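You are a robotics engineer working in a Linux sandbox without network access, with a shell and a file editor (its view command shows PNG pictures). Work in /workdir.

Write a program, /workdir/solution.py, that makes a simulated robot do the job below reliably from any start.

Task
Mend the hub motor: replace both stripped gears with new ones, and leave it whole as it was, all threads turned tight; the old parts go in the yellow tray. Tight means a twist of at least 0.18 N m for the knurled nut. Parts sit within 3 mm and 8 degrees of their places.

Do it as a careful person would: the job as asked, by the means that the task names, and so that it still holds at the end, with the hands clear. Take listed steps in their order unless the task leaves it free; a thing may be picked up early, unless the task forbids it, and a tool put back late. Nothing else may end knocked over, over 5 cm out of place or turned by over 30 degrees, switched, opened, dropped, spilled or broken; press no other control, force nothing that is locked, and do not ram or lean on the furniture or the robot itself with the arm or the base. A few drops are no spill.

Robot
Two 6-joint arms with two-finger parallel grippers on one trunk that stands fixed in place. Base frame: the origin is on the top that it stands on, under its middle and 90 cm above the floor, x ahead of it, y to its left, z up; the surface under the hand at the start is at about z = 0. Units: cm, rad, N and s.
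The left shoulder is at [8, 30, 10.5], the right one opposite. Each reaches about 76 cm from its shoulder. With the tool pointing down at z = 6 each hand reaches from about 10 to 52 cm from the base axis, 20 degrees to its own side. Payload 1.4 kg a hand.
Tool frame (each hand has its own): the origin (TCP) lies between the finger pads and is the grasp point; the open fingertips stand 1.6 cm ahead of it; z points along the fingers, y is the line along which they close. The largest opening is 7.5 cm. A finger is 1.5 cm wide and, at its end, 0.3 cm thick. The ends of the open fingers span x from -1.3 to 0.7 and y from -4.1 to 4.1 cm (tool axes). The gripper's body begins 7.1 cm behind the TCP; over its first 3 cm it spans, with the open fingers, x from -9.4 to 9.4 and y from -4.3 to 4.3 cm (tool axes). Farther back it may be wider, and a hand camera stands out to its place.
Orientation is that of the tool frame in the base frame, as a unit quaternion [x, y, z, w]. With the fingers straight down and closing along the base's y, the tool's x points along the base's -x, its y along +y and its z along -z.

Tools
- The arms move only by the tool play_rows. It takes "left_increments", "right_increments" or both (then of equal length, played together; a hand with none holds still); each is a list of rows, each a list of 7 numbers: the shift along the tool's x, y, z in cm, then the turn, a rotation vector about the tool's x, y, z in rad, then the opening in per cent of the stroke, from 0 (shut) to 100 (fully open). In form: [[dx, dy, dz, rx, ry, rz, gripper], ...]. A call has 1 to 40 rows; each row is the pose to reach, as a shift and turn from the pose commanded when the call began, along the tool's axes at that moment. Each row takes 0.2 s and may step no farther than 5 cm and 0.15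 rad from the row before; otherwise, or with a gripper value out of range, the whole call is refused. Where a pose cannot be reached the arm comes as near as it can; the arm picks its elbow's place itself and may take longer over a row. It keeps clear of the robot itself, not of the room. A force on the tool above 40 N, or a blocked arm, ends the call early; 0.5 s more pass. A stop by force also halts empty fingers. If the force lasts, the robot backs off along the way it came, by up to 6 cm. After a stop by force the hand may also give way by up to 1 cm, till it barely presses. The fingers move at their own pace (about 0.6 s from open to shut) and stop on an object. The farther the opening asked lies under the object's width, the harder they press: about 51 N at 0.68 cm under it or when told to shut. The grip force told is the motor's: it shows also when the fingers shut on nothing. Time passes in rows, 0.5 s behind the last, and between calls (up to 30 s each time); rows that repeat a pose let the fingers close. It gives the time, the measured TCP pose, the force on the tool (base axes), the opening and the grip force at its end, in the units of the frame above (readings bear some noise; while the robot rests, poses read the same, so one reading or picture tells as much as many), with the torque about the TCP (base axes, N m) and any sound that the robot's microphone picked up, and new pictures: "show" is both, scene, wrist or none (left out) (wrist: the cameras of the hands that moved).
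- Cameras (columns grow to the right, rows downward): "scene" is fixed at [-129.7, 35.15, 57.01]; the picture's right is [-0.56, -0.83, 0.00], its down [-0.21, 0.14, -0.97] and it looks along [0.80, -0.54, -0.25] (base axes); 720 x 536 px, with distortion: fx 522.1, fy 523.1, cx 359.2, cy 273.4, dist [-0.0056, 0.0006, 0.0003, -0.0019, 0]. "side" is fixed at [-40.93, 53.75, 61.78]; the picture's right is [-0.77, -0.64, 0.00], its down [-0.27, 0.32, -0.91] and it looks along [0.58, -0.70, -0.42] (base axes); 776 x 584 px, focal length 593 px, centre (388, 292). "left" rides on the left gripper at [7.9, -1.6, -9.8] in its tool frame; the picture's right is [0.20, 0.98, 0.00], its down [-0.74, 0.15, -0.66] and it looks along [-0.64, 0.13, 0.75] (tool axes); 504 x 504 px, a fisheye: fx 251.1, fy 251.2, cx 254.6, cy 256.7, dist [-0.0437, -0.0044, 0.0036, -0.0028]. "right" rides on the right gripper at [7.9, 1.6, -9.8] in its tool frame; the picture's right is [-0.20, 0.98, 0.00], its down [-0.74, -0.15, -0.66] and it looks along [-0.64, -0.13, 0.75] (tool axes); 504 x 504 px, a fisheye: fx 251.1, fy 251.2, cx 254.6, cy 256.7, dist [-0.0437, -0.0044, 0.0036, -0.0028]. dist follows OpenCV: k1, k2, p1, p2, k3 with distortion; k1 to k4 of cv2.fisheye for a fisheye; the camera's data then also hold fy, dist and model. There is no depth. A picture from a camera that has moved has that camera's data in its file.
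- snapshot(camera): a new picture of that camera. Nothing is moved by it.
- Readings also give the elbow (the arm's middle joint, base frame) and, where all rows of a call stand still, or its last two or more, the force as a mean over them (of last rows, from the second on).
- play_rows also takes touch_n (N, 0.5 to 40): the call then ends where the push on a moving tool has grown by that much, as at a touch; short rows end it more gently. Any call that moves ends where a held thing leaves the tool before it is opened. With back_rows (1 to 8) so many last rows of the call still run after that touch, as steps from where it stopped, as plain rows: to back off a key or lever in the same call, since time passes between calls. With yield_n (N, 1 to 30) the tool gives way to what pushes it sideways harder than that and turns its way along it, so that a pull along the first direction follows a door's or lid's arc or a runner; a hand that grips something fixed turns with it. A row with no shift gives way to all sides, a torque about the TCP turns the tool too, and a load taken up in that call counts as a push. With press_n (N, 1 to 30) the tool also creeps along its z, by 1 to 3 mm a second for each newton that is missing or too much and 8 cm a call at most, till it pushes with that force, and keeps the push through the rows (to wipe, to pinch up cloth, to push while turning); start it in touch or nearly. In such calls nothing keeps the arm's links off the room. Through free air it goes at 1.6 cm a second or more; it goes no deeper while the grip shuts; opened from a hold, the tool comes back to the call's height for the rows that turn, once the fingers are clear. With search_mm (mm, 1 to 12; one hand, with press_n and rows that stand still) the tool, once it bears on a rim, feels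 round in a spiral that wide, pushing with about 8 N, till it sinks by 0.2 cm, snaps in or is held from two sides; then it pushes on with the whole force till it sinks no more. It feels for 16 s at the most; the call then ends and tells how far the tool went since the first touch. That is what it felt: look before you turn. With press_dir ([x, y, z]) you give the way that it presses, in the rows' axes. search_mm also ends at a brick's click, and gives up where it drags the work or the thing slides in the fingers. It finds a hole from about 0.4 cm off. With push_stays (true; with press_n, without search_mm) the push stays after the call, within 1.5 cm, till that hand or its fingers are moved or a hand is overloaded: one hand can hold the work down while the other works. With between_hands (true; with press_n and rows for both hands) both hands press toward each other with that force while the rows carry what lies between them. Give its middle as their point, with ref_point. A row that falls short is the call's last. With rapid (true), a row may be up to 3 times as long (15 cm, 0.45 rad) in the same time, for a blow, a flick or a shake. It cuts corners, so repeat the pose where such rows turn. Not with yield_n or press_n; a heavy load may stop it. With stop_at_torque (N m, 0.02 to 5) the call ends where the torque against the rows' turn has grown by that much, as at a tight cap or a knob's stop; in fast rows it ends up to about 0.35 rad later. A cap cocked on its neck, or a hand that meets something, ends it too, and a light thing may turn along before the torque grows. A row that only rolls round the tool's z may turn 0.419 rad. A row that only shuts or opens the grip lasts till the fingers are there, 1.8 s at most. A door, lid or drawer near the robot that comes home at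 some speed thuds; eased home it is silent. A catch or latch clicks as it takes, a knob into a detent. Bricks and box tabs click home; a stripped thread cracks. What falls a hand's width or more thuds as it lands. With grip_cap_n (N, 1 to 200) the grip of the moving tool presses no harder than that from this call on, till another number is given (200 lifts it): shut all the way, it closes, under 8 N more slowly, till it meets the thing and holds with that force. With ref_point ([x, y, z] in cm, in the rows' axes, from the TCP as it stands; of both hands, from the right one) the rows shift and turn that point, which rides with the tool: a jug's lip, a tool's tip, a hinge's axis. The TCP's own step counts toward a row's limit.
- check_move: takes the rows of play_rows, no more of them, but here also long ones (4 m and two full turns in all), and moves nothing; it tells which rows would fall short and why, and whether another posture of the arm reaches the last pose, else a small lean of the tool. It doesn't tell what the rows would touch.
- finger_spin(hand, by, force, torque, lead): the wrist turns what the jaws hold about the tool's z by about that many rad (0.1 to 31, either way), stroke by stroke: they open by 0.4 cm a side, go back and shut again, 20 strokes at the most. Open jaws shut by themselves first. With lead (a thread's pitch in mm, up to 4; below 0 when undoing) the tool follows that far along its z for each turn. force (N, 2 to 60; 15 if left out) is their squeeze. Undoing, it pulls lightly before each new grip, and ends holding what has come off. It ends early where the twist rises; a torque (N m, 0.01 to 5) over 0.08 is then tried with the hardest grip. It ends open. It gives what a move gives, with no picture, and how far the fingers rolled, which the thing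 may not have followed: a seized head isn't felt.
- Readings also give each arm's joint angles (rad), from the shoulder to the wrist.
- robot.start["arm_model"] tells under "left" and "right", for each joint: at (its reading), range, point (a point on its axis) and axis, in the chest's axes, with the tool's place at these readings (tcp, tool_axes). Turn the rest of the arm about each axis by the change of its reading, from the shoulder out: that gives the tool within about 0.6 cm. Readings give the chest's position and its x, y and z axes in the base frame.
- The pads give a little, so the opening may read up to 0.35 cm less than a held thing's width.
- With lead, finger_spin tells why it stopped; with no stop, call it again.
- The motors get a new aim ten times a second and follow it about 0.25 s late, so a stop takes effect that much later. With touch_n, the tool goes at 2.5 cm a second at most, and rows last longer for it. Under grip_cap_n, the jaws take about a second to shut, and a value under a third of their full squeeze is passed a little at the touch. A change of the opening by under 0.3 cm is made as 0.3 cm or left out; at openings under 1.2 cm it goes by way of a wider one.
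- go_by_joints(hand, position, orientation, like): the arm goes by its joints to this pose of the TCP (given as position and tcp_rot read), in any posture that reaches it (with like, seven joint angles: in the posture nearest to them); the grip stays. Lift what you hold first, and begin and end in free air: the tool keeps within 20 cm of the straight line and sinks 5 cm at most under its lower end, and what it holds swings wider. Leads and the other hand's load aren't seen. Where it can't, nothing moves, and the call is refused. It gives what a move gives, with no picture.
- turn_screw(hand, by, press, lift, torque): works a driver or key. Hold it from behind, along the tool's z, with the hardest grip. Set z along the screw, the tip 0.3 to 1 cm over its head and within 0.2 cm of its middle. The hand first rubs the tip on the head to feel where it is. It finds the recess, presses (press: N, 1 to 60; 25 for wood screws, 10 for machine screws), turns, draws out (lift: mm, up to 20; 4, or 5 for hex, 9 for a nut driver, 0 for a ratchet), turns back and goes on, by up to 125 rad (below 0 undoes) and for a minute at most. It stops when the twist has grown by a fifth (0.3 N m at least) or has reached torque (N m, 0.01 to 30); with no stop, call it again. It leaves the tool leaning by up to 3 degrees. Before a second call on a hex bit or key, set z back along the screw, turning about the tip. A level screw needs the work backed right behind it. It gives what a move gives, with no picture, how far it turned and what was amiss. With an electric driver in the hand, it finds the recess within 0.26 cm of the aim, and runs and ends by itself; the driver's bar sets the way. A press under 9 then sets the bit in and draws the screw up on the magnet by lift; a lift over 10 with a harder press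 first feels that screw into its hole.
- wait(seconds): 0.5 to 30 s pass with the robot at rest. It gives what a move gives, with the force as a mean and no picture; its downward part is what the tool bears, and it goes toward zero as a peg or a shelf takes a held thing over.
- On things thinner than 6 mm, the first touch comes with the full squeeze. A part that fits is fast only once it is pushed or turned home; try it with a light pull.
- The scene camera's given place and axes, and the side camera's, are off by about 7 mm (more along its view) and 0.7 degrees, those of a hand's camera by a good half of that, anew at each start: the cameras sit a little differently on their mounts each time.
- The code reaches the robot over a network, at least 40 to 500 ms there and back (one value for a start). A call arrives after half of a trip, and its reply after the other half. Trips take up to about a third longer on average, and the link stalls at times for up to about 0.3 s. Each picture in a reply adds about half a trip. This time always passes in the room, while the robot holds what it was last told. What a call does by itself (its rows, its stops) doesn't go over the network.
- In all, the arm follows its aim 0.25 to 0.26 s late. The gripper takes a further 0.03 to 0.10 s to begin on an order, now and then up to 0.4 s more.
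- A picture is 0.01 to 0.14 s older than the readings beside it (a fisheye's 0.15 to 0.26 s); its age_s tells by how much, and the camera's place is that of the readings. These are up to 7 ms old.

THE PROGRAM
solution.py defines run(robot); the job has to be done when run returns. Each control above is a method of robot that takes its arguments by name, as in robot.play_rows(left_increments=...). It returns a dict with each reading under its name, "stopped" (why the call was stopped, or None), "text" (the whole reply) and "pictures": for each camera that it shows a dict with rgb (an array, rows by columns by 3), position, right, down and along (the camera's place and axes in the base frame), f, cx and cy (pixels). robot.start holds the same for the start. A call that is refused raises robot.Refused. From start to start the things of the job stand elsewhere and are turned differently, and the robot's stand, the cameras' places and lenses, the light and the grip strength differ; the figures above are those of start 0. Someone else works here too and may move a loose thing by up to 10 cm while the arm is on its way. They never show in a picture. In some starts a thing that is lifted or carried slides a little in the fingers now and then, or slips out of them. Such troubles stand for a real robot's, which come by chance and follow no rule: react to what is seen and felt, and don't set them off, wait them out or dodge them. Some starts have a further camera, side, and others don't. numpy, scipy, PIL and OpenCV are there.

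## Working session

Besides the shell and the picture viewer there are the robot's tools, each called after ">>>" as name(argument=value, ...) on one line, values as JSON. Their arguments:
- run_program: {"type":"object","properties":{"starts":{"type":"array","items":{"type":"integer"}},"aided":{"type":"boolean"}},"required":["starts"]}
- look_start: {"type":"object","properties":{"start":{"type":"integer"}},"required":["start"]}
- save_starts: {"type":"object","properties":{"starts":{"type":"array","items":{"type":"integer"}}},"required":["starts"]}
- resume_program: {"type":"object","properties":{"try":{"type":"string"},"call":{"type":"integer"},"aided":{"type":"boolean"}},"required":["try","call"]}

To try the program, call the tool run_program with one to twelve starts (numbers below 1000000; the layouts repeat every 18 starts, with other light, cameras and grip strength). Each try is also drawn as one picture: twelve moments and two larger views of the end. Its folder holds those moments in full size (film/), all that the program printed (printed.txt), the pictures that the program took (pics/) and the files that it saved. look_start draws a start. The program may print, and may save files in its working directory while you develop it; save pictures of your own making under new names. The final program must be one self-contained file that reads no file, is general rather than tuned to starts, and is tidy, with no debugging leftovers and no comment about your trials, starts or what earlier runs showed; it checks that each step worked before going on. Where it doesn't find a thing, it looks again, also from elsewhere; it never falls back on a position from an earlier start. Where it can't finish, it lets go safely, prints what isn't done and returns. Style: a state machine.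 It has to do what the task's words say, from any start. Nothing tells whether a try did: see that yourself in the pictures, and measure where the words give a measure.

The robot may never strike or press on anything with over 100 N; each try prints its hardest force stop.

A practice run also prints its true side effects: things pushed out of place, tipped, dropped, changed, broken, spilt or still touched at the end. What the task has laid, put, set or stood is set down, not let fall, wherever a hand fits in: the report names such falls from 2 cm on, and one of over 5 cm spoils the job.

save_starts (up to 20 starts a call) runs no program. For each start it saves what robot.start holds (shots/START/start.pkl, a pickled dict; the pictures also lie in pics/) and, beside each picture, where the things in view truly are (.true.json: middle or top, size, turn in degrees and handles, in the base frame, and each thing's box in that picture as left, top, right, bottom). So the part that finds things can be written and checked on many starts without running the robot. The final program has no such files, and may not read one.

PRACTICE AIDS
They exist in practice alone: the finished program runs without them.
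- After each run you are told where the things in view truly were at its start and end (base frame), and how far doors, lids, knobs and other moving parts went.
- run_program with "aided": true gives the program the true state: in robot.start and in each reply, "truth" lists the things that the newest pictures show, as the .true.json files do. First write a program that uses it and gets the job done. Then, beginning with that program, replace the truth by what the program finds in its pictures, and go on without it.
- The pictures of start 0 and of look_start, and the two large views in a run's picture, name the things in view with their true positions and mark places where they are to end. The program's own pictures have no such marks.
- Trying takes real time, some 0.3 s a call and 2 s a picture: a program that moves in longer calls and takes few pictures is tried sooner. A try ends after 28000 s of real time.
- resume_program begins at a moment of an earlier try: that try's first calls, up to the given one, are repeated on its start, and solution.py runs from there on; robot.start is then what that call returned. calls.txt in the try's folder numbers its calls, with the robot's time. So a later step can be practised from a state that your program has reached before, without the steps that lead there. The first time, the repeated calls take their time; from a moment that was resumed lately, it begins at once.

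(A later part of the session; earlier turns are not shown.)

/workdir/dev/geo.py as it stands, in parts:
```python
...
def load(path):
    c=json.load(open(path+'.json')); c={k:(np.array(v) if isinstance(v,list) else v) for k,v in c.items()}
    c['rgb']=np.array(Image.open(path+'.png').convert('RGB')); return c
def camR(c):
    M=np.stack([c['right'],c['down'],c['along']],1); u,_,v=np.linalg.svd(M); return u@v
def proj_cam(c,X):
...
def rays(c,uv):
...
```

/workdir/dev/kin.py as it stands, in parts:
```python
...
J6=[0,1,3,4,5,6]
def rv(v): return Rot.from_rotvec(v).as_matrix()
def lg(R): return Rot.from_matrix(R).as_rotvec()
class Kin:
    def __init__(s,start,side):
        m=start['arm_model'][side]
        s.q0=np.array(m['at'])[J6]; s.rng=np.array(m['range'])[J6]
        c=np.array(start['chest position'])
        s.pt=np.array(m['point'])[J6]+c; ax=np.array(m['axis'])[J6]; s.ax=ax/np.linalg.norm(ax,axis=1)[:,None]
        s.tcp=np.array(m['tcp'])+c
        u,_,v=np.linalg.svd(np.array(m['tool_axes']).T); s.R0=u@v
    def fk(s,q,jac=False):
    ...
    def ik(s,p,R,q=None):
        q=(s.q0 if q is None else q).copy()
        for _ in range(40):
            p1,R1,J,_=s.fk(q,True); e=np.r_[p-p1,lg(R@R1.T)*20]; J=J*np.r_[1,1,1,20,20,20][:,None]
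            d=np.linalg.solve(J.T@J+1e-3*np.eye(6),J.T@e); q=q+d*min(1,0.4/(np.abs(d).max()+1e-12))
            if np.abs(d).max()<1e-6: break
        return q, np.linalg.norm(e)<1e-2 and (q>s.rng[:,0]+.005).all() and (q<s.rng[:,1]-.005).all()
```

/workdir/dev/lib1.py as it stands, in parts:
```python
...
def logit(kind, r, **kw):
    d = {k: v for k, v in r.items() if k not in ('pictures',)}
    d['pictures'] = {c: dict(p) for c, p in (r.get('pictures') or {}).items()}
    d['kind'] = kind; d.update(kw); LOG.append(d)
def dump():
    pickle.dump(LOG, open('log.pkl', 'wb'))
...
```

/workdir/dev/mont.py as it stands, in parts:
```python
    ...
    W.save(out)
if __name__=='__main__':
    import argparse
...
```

View /workdir/pics/m.png

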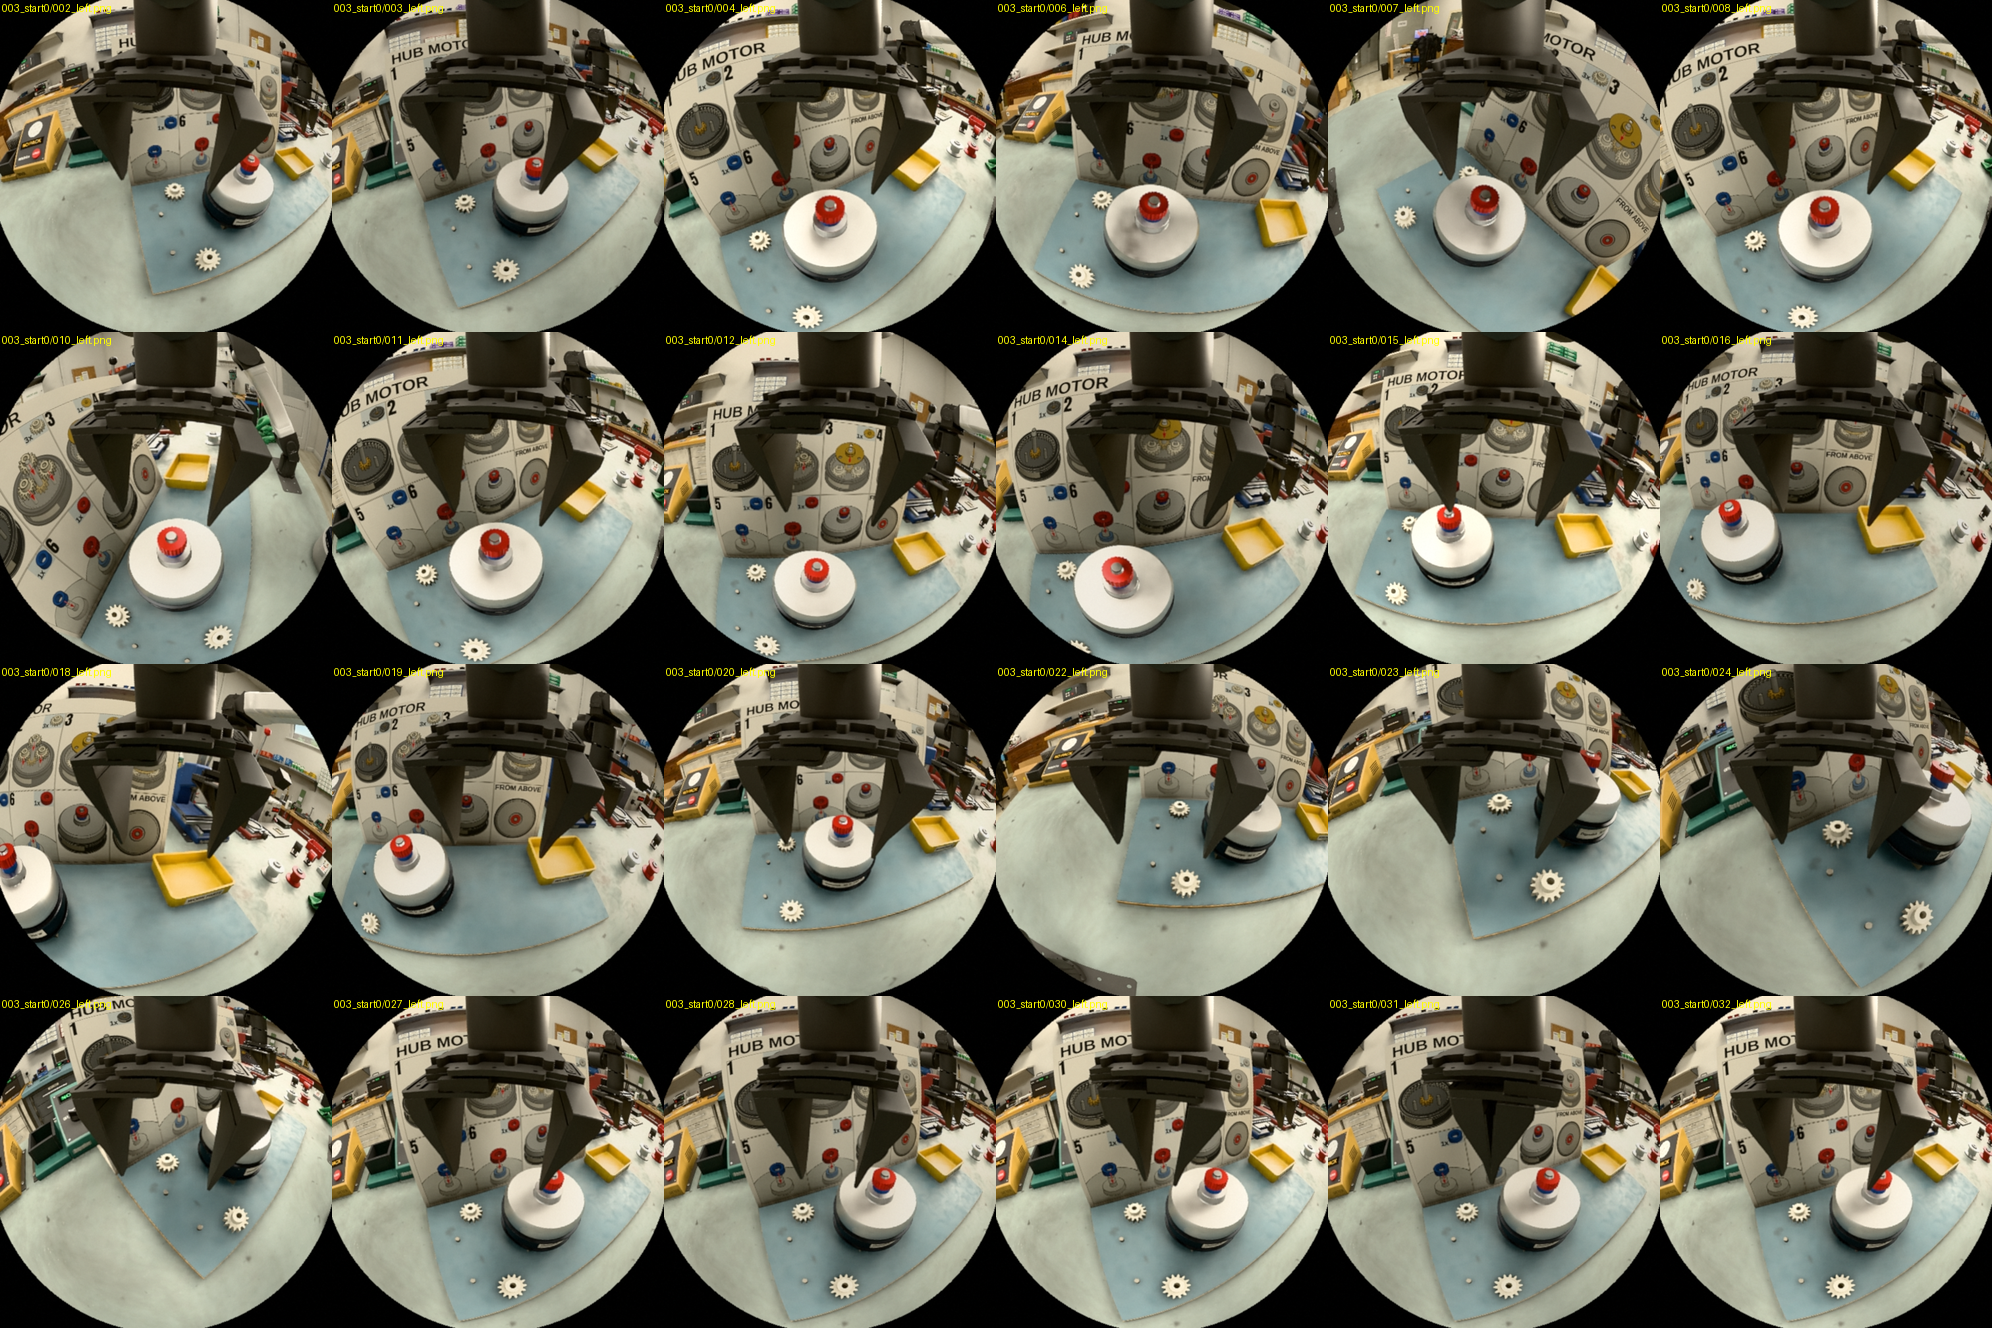

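```bash
cd /workdir/dev; cat > sfm.py <<'EOF'
from geo import *
from kin import *
import sys, time
from scipy.sparse import lil_matrix, coo_matrix
from scipy.sparse.linalg import spsolve
def views(run):
    L=pickle.load(open(f'../runs/{run}/log.pkl','rb'))
    return L,[dict(e['pictures']['left'],q=np.array(e['left_joint angles'])[J6],e=e) for e in L if 'left' in e['pictures']]
def feats(c,mask):
    g=cv2.cvtColor(c['rgb'],cv2.COLOR_RGB2GRAY)
    k,d=cv2.SIFT_create(contrastThreshold=0.025,enable_precise_upscale=True).detectAndCompute(g,mask)
    uv=np.array([x.pt for x in k]); d=np.sqrt(d/d.sum(1,keepdims=True))
    return uv,d.astype(np.float32)
def skew(v):
    M=np.zeros(v.shape[:-1]+(3,3)); M[...,0,1]=-v[...,2];M[...,0,2]=v[...,1];M[...,1,0]=v[...,2];M[...,1,2]=-v[...,0];M[...,2,0]=-v[...,1];M[...,2,1]=v[...,0]; return M
def ba(V,Rs,ps,X,ci,pi,uv,it=12,wp=0.05,sc=1.0):
    c=V[0]; n=len(Rs); m=len(X); p0=np.array([v['position'] for v in V])
    for _ in range(it):
        Y=np.einsum('nji,nj->ni',Rs[ci],X[pi]-ps[ci]); r=proj_cam(c,Y)-uv
        D=np.stack([(proj_cam(c,Y+e*1e-4)-proj_cam(c,Y-e*1e-4))/2e-4 for e in np.eye(3)],-1)
        JX=np.einsum('nab,ncb->nac',D,Rs[ci]); Jc=np.concatenate([JX@skew(X[pi]-ps[ci]),-JX],-1)
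        e=np.linalg.norm(r,axis=1); w=1/np.sqrt(1+(e/sc)**2)
        N=len(r); rows=np.repeat(np.arange(2*N).reshape(N,2,1),9,2)
        cols=np.concatenate([ci[:,None]*6+np.arange(6),6*n+pi[:,None]*3+np.arange(3)],1)[:,None,:].repeat(2,1)
        J=coo_matrix(((np.concatenate([Jc,JX],-1)*w[:,None,None]).ravel(),(rows.ravel(),cols.ravel())),shape=(2*N,6*n+3*m)).tocsr()
        H=(J.T@J).tolil(); g=J.T@(r*w[:,None]).ravel()
        d=np.r_[np.tile([1e-3]*3+[wp]*3,n),np.zeros(3*m)]; g[:6*n]+=np.c_[np.zeros((n,3)),wp*(ps-p0)].ravel()
        H.setdiag(H.diagonal()*(1+1e-6)+d+1e-7)
        s=-spsolve(H.tocsc(),g); sc_=s[:6*n].reshape(n,6); dX=s[6*n:].reshape(m,3)
        dist=np.linalg.norm(X-ps.mean(0),axis=1); dX*=np.minimum(1,0.3*dist/(np.linalg.norm(dX,axis=1)+1e-9))[:,None]
        Rs=rv(sc_[:,:3])@Rs; ps=ps+sc_[:,3:]; X=X+dX
    Y=np.einsum('nji,nj->ni',Rs[ci],X[pi]-ps[ci]); e=np.linalg.norm(proj_cam(c,Y)-uv,axis=1)
    return Rs,ps,X,e
def solve(V):
    G=np.array([cv2.cvtColor(v['rgb'],cv2.COLOR_RGB2GRAY) for v in V])
    dark=(np.percentile(G,70,axis=0)<75).astype(np.uint8); mask=(1-cv2.dilate(cv2.morphologyEx(dark,cv2.MORPH_OPEN,np.ones((5,5))),np.ones((13,13))))*255
    F=[feats(v,mask) for v in V]; B=[rays(v,f[0]) for v,f in zip(V,F)]
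    par={}
    def find(a):
        while par.setdefault(a,a)!=a: par[a]=par[par[a]]; a=par[a]
        return a
    for i in range(len(V)):
        for j in range(i):
            S=F[i][1]@F[j][1].T; a=S.argmax(1); b=S.argmax(0); s2=np.partition(S,-2,1)
            ok=(b[a]==np.arange(len(a)))&((1-s2[:,-1])<0.6*(1-s2[:,-2])); I=np.where(ok)[0]; Jx=a[I]
            ok=(B[i][I,2]>.3)&(B[j][Jx,2]>.3); I=I[ok];Jx=Jx[ok]
            if len(I)<25: continue
            E,m=cv2.findEssentialMat(B[i][I,:2]/B[i][I,2:],B[j][Jx,:2]/B[j][Jx,2:],np.eye(3),cv2.RANSAC,.999,0.005)
            if m is None: continue
            m=m.ravel()>0
            for a,b in zip(I[m],Jx[m]): par[find((i,a))]=find((j,b))
    T={}
    for a in list(par): T.setdefault(find(a),[]).append(a)
    T=[t for t in T.values() if len(t)>=3 and len({a[0] for a in t})==len(t)]
    Rs=np.array([camR(v) for v in V]); ps=np.array([v['position'] for v in V])
    X=[];obs=[]
    for t in T:
        P=ps[[a[0] for a in t]]; d=np.array([Rs[a]@B[a][b] for a,b in t])
        if np.ptp(P,axis=0).max()<3: continue
        best=min((np.linalg.norm((lambda u:u/np.linalg.norm(u,axis=1)[:,None])(P[0]+d[0]*s-P)-d,axis=1).mean(),s) for s in np.geomspace(8,400,30))
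        if best[0]>.06: continue
        for a,b in t: obs.append((a,len(X),*F[a][0][b]))
        X.append(P[0]+d[0]*best[1])
    X=np.array(X); obs=np.array(obs); ci=obs[:,0].astype(int); pi=obs[:,1].astype(int); uv=obs[:,2:]
    Rs,ps,X,e=ba(V,Rs,ps,X,ci,pi,uv,8,1,3)
    Rs,ps,X,e=ba(V,Rs,ps,X,ci,pi,uv,10,.05,.5)
    print(len(X),len(e),np.median(e),(e<1).mean(),np.bincount(ci[e<1]))
    return Rs,ps,X,(ci,pi,uv,e)
if __name__=='__main__':
  for run in sys.argv[1:]:
    L,V=views(run); Rs,ps,X,o=solve(V)
    pickle.dump((Rs,ps,X,o),open(f'sfm_{run}.pkl','wb'))
    for v,R,p in zip(V,Rs,ps): print(v['q'],np.round(p-v['position'],2),np.round(np.degrees(lg(R@camR(v).T)),2))
EOF
time python3 sfm.py 003_start0 003_start3
```

```text
1354 7503 0.18512496017828406 0.90843662534986 [ 97 259 310 421 184 138 402 128 395 298 308 271 252 216 247 244 139 169
 121 156 447 414 403 414 383]
[0.009 0.072 1.721 1.358 1.567 0.009] [-0.17 -0.05 -0.13] [ 1.53 -0.28 -1.37]
[ 0.422 -0.07   1.7    1.368  1.567 -0.003] [-0.01  0.08 -0.01] [ 1.21 -1.39 -0.81]
[0.63  0.049 1.56  1.389 1.569 0.002] [0.07 0.05 0.02] [ 0.88 -1.76 -0.84]
[0.738 0.328 1.246 1.391 1.567 0.002] [0.12 0.07 0.03] [ 0.77 -1.94 -0.64]
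[0.665 0.302 1.29  1.381 1.56  0.613] [-0.15 -0.04 -0.09] [ 1.24 -1.52 -1.06]
[0.614 0.201 1.438 1.337 1.55  1.26 ] [-0.26 -0.16 -0.06] [ 1.26 -0.87 -1.11]
[0.742 0.335 1.234 1.4   1.569 0.003] [0.1  0.02 0.02] [ 0.77 -1.97 -0.7 ]
[ 0.819  0.298  1.297  1.374  1.583 -0.609] [ 0.19 -0.03  0.25] [ 0.12 -2.19 -0.66]
[ 0.747  0.339  1.229  1.4    1.574 -0.005] [ 0.05 -0.01  0.05] [ 0.77 -2.01 -0.98]
[0.7   0.209 1.22  1.375 1.555 0.298] [-0.05  0.09 -0.08] [ 1.18 -1.82 -0.53]
[0.745 0.456 1.026 1.41  1.56  0.309] [ 0.04  0.1  -0.02] [ 1.01 -1.81 -0.52]
[0.822 0.298 1.253 1.384 1.555 0.613] [ 0.06  0.04 -0.03] [ 0.99 -1.87 -0.68]
[0.925 0.499 1.007 1.424 1.555 0.63 ] [0.09 0.03 0.  ] [ 0.81 -2.02 -0.63]
[0.976 0.562 0.974 1.197 1.552 0.483] [ 0.02  0.07 -0.04] [ 0.83 -2.32  0.01]
[0.929 0.538 0.925 1.48  1.557 0.623] [-0.04 -0.04 -0.04] [ 0.84 -2.05 -0.97]
[0.764 0.066 1.531 1.44  1.562 0.456] [-0.01 -0.06 -0.01] [ 0.83 -1.83 -1.17]
[ 0.527 -0.091  1.932  1.302  1.569  0.436] [-0.1  -0.14  0.03] [ 1.08 -1.31 -1.43]
[0.449 0.031 1.969 1.136 1.573 0.005] [-0.11 -0.15  0.07] [ 0.92 -1.52 -1.45]
[ 0.393  0.262  1.707  1.168  1.573 -0.298] [-0.06 -0.18 -0.  ] [ 0.9  -1.48 -1.43]
[ 0.4    0.079  1.724  1.339  1.573 -0.438] [ 0.11 -0.06  0.04] [ 0.79 -1.5  -1.14]
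[ 0.569  0.113  1.51   1.344  1.566 -0.003] [ 0.03  0.09 -0.01] [ 0.99 -1.64 -0.78]
[ 0.567  0.113  1.51   1.344  1.566 -0.003] [ 0.02  0.07 -0.01] [ 1.02 -1.66 -0.81]
[ 0.567  0.113  1.51   1.344  1.566 -0.003] [ 0.01  0.06 -0.01] [ 1.03 -1.66 -0.83]
[ 0.569  0.113  1.51   1.344  1.566 -0.003] [ 0.04  0.09 -0.  ] [ 1.03 -1.66 -0.76]
[0.571 0.113 1.51  1.344 1.571 0.   ] [0.01 0.07 0.05] [ 1.03 -1.65 -0.78]
1263 6737 0.19801117277790098 0.901885112067686 [ 90 252 283 344 201 136 327 138 341 279 259 256 223 175 239 246 121 138
 102 145 337 355 358 345 386]
[0.009 0.072 1.77  1.307 1.567 0.007] [-0.59 -0.77  0.03] [-1.89  1.75 -2.41]
[ 0.424 -0.068  1.698  1.368  1.569  0.003] [-0.26 -0.01 -0.06] [-0.36  1.66 -2.33]
[0.627 0.054 1.557 1.391 1.571 0.   ] [ 0.09  0.12 -0.03] [ 0.26  1.38 -2.4 ]
[0.742 0.328 1.243 1.393 1.569 0.   ] [0.33 0.29 0.06] [ 0.67  1.21 -2.3 ]
[0.667 0.297 1.297 1.377 1.559 0.613] [-0.49 -0.18  0.06] [ 0.67  1.39 -2.66]
[0.611 0.199 1.438 1.335 1.55  1.258] [-0.8  -0.93 -0.04] [ 0.6   1.59 -2.75]
[0.742 0.333 1.236 1.396 1.569 0.009] [0.32 0.3  0.07] [ 0.63  1.22 -2.3 ]
[ 0.82   0.3    1.297  1.372  1.581 -0.618] [ 1.16  0.17 -0.01] [ 0.6   1.23 -2.31]
[ 0.745  0.332  1.239  1.396  1.573 -0.005] [0.27 0.21 0.07] [ 0.68  1.18 -2.61]
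[0.702 0.215 1.215 1.381 1.559 0.302] [-0.19  0.18 -0.26] [ 1.09  1.02 -2.58]
[0.745 0.468 1.007 1.419 1.562 0.309] [0.04 0.24 0.01] [ 0.97  1.1  -2.32]
[0.819 0.295 1.255 1.386 1.557 0.609] [-0.14  0.08  0.01] [ 1.11  1.04 -2.34]
[0.922 0.501 0.997 1.429 1.557 0.627] [0.1  0.18 0.01] [ 1.33  0.75 -2.35]
[0.977 0.565 0.974 1.19  1.553 0.482] [ 0.37  0.3  -0.34] [ 1.82  0.13 -2.14]
[0.927 0.539 0.918 1.482 1.557 0.62 ] [-0.03  0.13  0.03] [ 1.34  0.76 -2.64]
[0.764 0.066 1.529 1.443 1.559 0.456] [-0.2  -0.02  0.1 ] [ 0.62  1.23 -2.57]
[ 0.525 -0.091  1.93   1.304  1.567  0.438] [-0.42 -0.48  0.27] [-0.32  1.77 -2.54]
[0.45  0.031 1.962 1.143 1.569 0.009] [-0.1  -0.3   0.16] [-0.64  1.7  -2.53]
[ 0.389  0.258  1.709  1.169  1.571 -0.302] [ 0.18 -0.18  0.08] [-0.93  1.73 -2.56]
[ 0.396  0.079  1.726  1.333  1.571 -0.44 ] [ 0.38 -0.04 -0.06] [-0.96  1.71 -2.3 ]
[0.572 0.11  1.511 1.34  1.569 0.   ] [-0.    0.15 -0.03] [ 0.18  1.51 -2.35]
[0.571 0.113 1.506 1.346 1.569 0.   ] [ 0.    0.15 -0.04] [ 0.22  1.52 -2.38]
[0.571 0.113 1.506 1.346 1.569 0.   ] [-0.    0.13 -0.03] [ 0.22  1.53 -2.41]
[0.571 0.113 1.506 1.346 1.569 0.   ] [-0.01  0.13 -0.03] [ 0.22  1.53 -2.42]
[0.571 0.113 1.506 1.346 1.569 0.   ] [-0.01  0.14 -0.03] [ 0.22  1.53 -2.4 ]
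real	0m37.735s
user	0m56.593s
sys	0m1.420s
```

```bash
cd /workdir/dev; cat > kfit.py <<'EOF'
from sfm import *
from scipy.optimize import least_squares
for run in sys.argv[1:]:
    L,V=views(run); Rs,ps,X,o=pickle.load(open(f'sfm_{run}.pkl','rb'))
    K=Kin(L[0],'left')
    # nominal hand-eye
    Q=[];Tc=[]
    for v in V:
        e=v['e']; Rt=Rot.from_quat(e['left_tcp_rot']).as_matrix(); pt=np.array(e['left_position'])
        Tc.append(np.r_[Rt.T@(v['position']-pt),lg(Rt.T@camR(v))])
    Tc=np.array(Tc); print(Tc.mean(0),Tc.std(0)); Tc=Tc.mean(0); Rc=rv(Tc[3:])
    for v in V:
        Q.append(K.ik(np.array(v['e']['left_position']),camR(v)@Rc.T,v['q'])[0])
    Q=np.array(Q); print('q diff',np.round((Q-[v['q'] for v in V]).mean(0),4),np.round((Q-[v['q'] for v in V]).std(0),4))
    allq=[np.array(e['left_joint angles'])[J6] for e in L]
    S=[];s=np.zeros(6)
    for k,e in enumerate(L):
        if k: s=np.clip(s+(allq[k]-allq[k-1])/0.003,-1,1)
        if 'left' in e['pictures']: S.append(s.copy())
    S=np.array(S)
    def tau(q):
        p,R,J,P=K.fk(q,True); A=J[3:].T
        ms=[(1,1.4,(P[1]+P[2])/2),(2,1.0,(P[2]+P[3])/2),(3,.45,P[4]),(4,.4,P[5]),(5,.7,p-R[:,2]*10)]
        return np.array([sum(np.cross(c-P[j],[0,0,-m*.0981])@A[j] for i,m,c in ms if i>=j) for j in range(6)])
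    T=np.array([tau(q) for q in Q])
    for name,sf,sb in [('offs',1e-7,1e-7),('flex',.02,1e-7),('back',1e-7,.01),('both',.02,.01)]:
        sig=np.r_[[.03]*6,[sf]*6,[sb]*6,[.5]*3,[.01]*3,[5]*3,[.1]*3,.05]
        def res(x):
            y=x*sig; out=[]
            for q,t,s,R,p in zip(Q,T,S,Rs,ps):
                pt,Rt=K.fk(q+y[:6]+y[6:12]*t+y[12:18]*s)
                G=rv(y[27:30]); c0=np.array([25,12,25])
                out.append(np.r_[(pt+Rt@(Tc[:3]+y[18:21])-(G@(p-c0)*(1+y[30])+c0+y[24:27]))/.04,lg(Rt@rv(y[21:24])@Rc@(G@R).T)/.0015])
            return np.r_[np.ravel(out),x]
        r=least_squares(res,np.zeros(31),method='lm'); y=r.x*sig; e=r.fun[:-31].reshape(-1,6)
        np.set_printoptions(suppress=True,precision=3,linewidth=200)
        print(name,'rms mm',e[:,:3].std(0)*.4,'deg',np.degrees(e[:,3:].std(0)*.0015))
        print('   off',np.degrees(y[:6]),'flex',np.degrees(y[6:12]),'back',np.degrees(y[12:18]),'\n   he',y[18:21],np.degrees(y[21:24]),'gauge',y[24:27],np.degrees(y[27:30]),y[30])
    print(T.mean(0),T.std(0))
EOF
python3 kfit.py 003_start0 003_start3
```

```text
[ 7.8640354  -1.52234603 -9.74701896 -0.59958529 -0.48646633  1.30383494] [0.04090487 0.02056607 0.01670027 0.00086714 0.00080484 0.00076819]
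q diff [-0.0008  0.0003 -0.0002 -0.0003 -0.0002 -0.0007] [0.0009 0.001  0.0012 0.0008 0.0007 0.0007]
offs rms mm [0.424 0.433 0.274] deg [0.067 0.065 0.143]
   off [-0.004  0.668  0.124 -0.822  1.622 -1.344] flex [ 0.  0.  0.  0. -0. -0.] back [-0.  0. -0.  0. -0. -0.] 
   he [ 0.204 -0.12  -0.85 ] [-0.831 -0.298  0.176] gauge [0.19  0.199 0.284] [ 1.029 -0.029 -0.217] 0.006768403518407945
flex rms mm [0.406 0.324 0.21 ] deg [0.036 0.049 0.125]
   off [ 0.009  0.251 -0.772 -1.005  2.042 -1.244] flex [0.    0.063 0.179 0.227 0.51  2.148] back [-0. -0.  0. -0. -0. -0.] 
   he [ 0.261 -0.134 -0.74 ] [-0.804 -0.119  0.167] gauge [0.21  0.199 0.098] [ 1.374 -0.215 -0.079] 0.008846904082208491
back rms mm [0.217 0.286 0.281] deg [0.059 0.052 0.039]
   off [ 0.002  0.617  0.218 -0.876  1.598 -1.269] flex [ 0.  0.  0.  0.  0. -0.] back [-0.142 -0.014 -0.054 -0.015 -0.012 -0.031] 
   he [ 0.136 -0.145 -0.813] [-0.804 -0.33   0.177] gauge [0.221 0.155 0.239] [ 0.966 -0.025 -0.138] 0.0060215148281603965
both rms mm [0.164 0.173 0.192] deg [0.033 0.049 0.03 ]
   off [ 0.012  0.224 -0.722 -1.061  1.923 -1.195] flex [0.    0.058 0.194 0.102 0.522 0.875] back [-0.133 -0.02  -0.021 -0.007 -0.014 -0.033] 
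   he [ 0.188 -0.156 -0.787] [-0.795 -0.124  0.17 ] gauge [0.23  0.155 0.136] [ 1.26  -0.148 -0.024] 0.007993361426769855
[ 0.     6.864  5.112  0.167  0.049 -0.012] [0.    1.481 0.129 0.178 0.107 0.021]
[ 7.87  -1.545 -9.759 -0.6   -0.488  1.303] [0.036 0.018 0.016 0.001 0.001 0.001]
q diff [-0.    -0.    -0.001  0.001 -0.    -0.001] [0.001 0.001 0.001 0.001 0.001 0.001]
offs rms mm [0.442 0.448 0.289] deg [0.049 0.07  0.147]
   off [-0.048  0.468 -0.02   2.814 -0.97  -2.882] flex [ 0.  0.  0.  0. -0. -0.] back [-0.  0. -0. -0. -0. -0.] 
   he [ 0.882  0.153 -0.345] [-0.297 -0.307  0.246] gauge [-1.026  1.341  0.472] [ 1.192  1.088 -0.693] -0.00035213839287890725
flex rms mm [0.442 0.389 0.172] deg [0.029 0.046 0.128]
   off [-0.04   0.262 -0.652  2.543 -0.575 -2.818] flex [0.    0.047 0.107 0.414 0.699 2.139] back [-0. -0.  0. -0. -0. -0.] 
   he [ 0.961  0.14  -0.197] [-0.254 -0.087  0.24 ] gauge [-0.977  1.323  0.231] [ 1.508  0.894 -0.618] 0.002163432378035975
back rms mm [0.177 0.258 0.299] deg [0.037 0.056 0.039]
   off [-0.041  0.411  0.158  2.647 -1.    -2.803] flex [0. 0. 0. 0. 0. 0.] back [-0.158 -0.012 -0.045 -0.014 -0.029 -0.024] 
   he [ 0.819  0.126 -0.366] [-0.272 -0.305  0.247] gauge [-0.998  1.29   0.443] [ 1.118  1.097 -0.602] -0.0010242652553561272
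both rms mm [0.163 0.211 0.167] deg [0.023 0.041 0.032]
   off [-0.036  0.243 -0.473  2.357 -0.704 -2.783] flex [0.    0.042 0.111 0.323 0.791 0.649] back [-0.148 -0.009  0.002 -0.001 -0.021 -0.027] 
   he [ 0.899  0.115 -0.31 ] [-0.249 -0.045  0.245] gauge [-0.952  1.271  0.287] [ 1.384  0.966 -0.565] 0.0017505636847227923
[ 0.     6.863  5.11   0.167  0.049 -0.012] [0.    1.483 0.129 0.177 0.107 0.021]
```

```bash
cd /workdir; python3 -c "
from PIL import Image
P='runs/003_start0/pics/'
def c(n,box,s=5):
    i=Image.open(P+n+'_left.png').rotate(180).crop(box); return i.resize((i.width*s,i.height*s),Image.BICUBIC)
W=Image.new('RGB',(1900,1600))
W.paste(c('004',(160,275,350,435)),(0,0))
W.paste(c('016',(20,240,210,400)),(950,0))
W.paste(c('023',(200,240,390,400)),(0,800))
W.paste(c('030',(150,150,340,310)),(950,800))
W.save('pics/m.png')
"
```

```text
(no output)
```

View /workdir/pics/m.png

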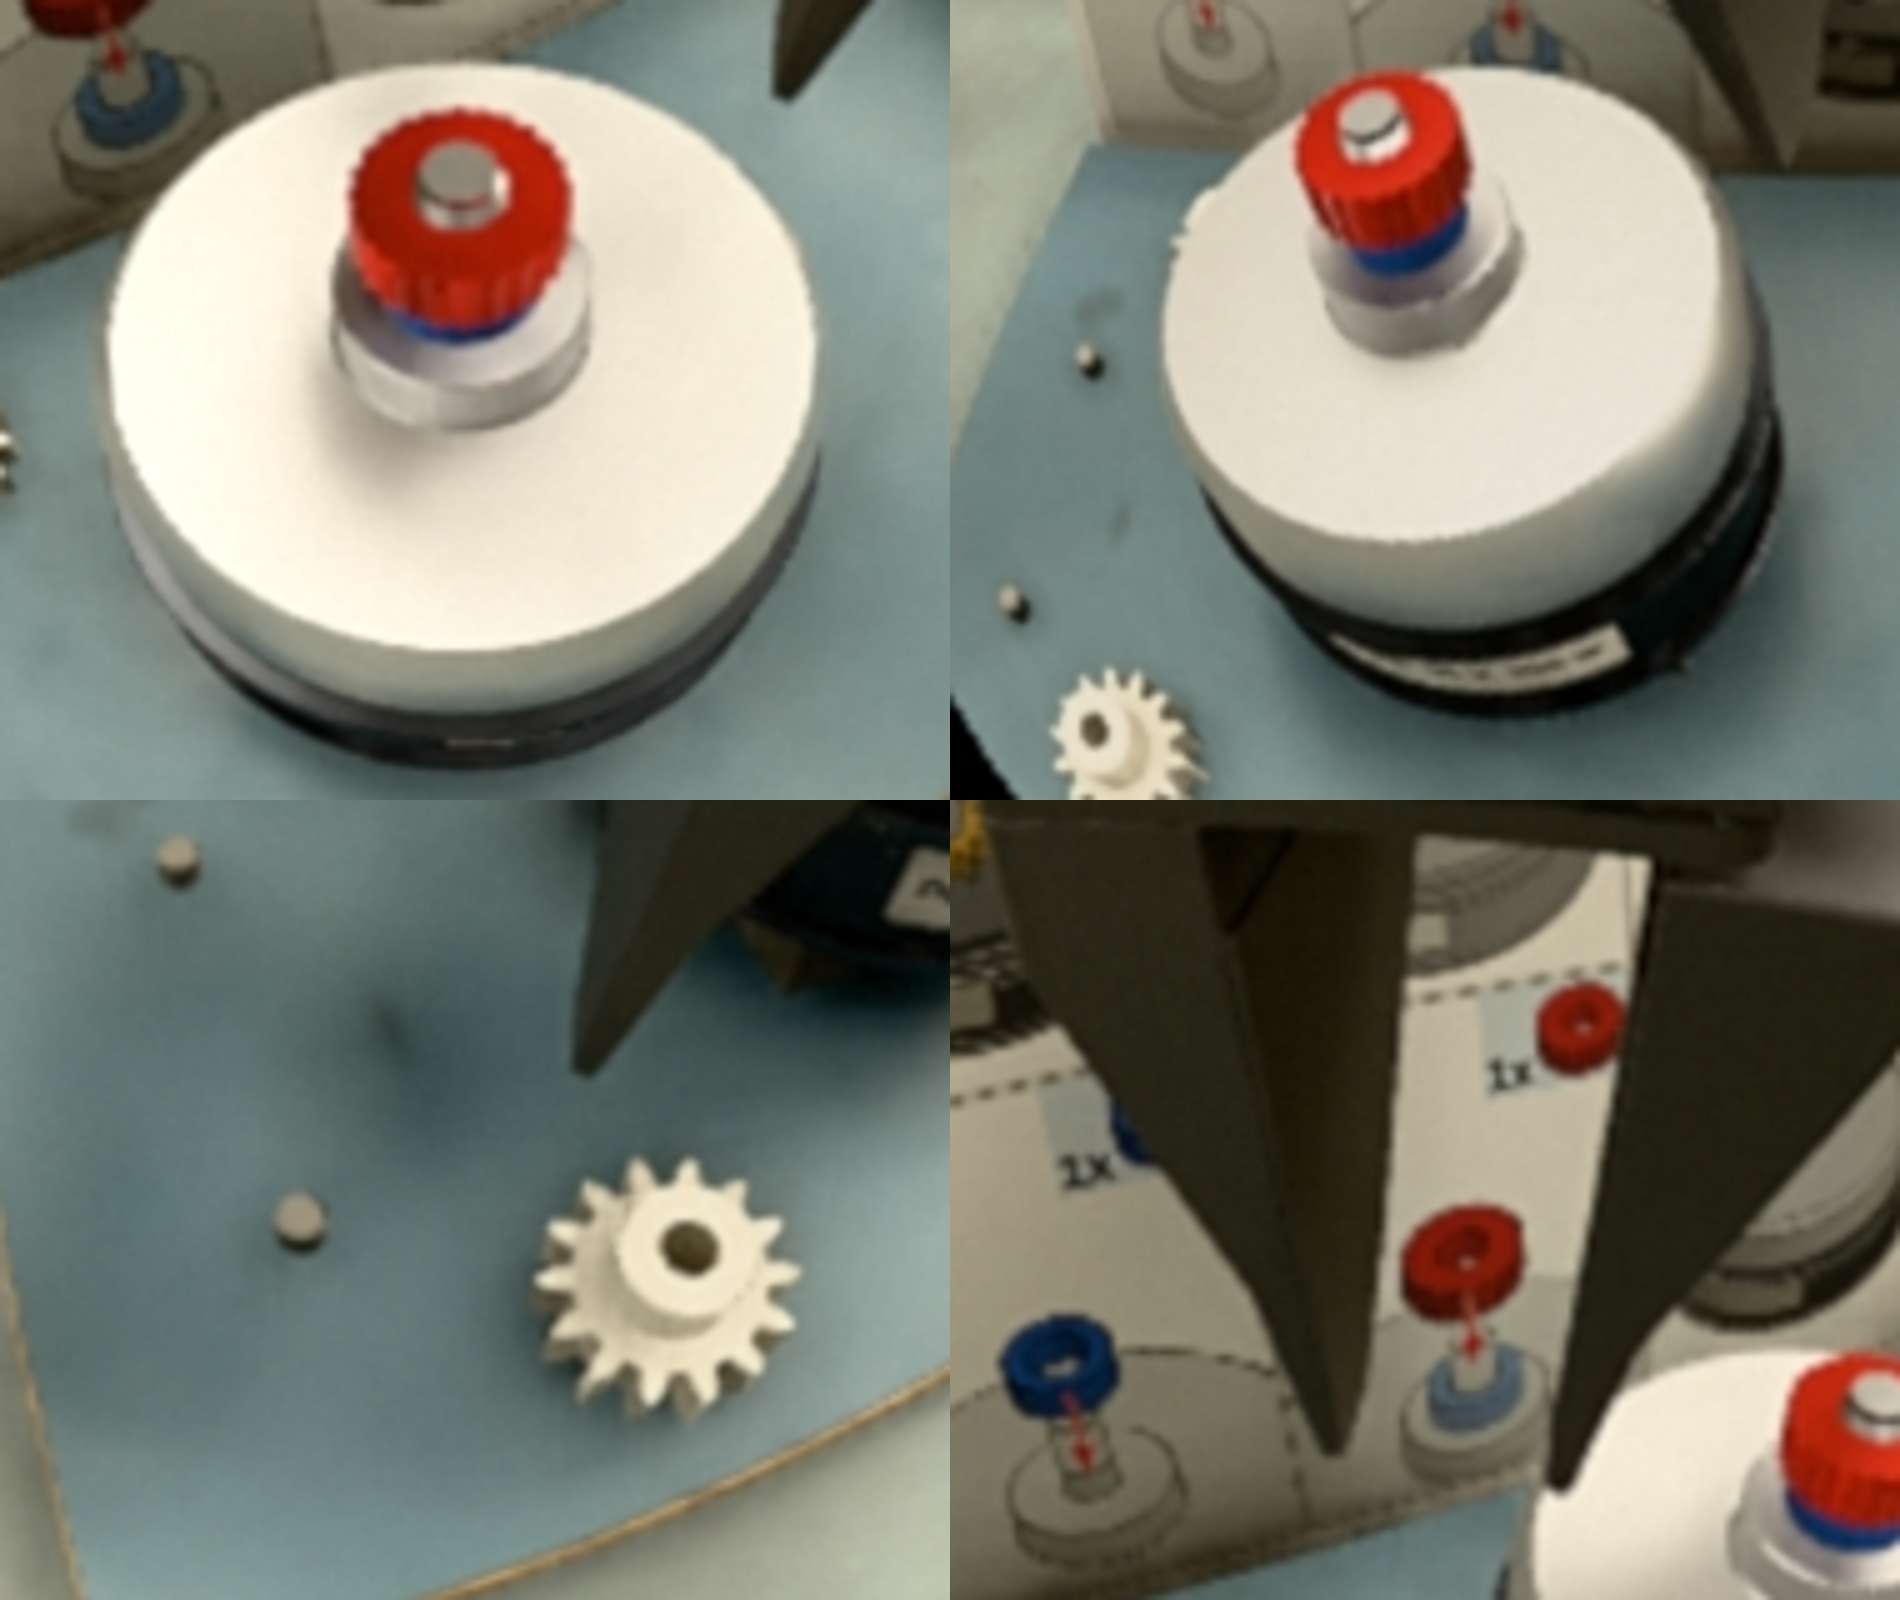

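```bash
cd /workdir/dev; python3 -c "
from sfm import *
ims=[]
for run in ['003_start0','003_start3']:
    L,V=views(run)
    A=np.array([v['rgb'] for v in V[:21]]).astype(float)
    ims.append(A.mean(0))
for s in (1,2):
    ims.append(load(f'../shots/{s}/pics/000_right')['rgb'].astype(float))
W=Image.new('RGB',(1900,1500))
for k,im in enumerate(ims):
    im=(255*(np.clip(im/170,0,1))**.6).astype(np.uint8)
    i=Image.fromarray(im).crop((60,190,440,490)).resize((950,750),Image.BICUBIC).rotate(180)
    W.paste(i,((k%2)*950,(k//2)*750))
W.save('../pics/m.png')
"
```

```text
(no output)
```

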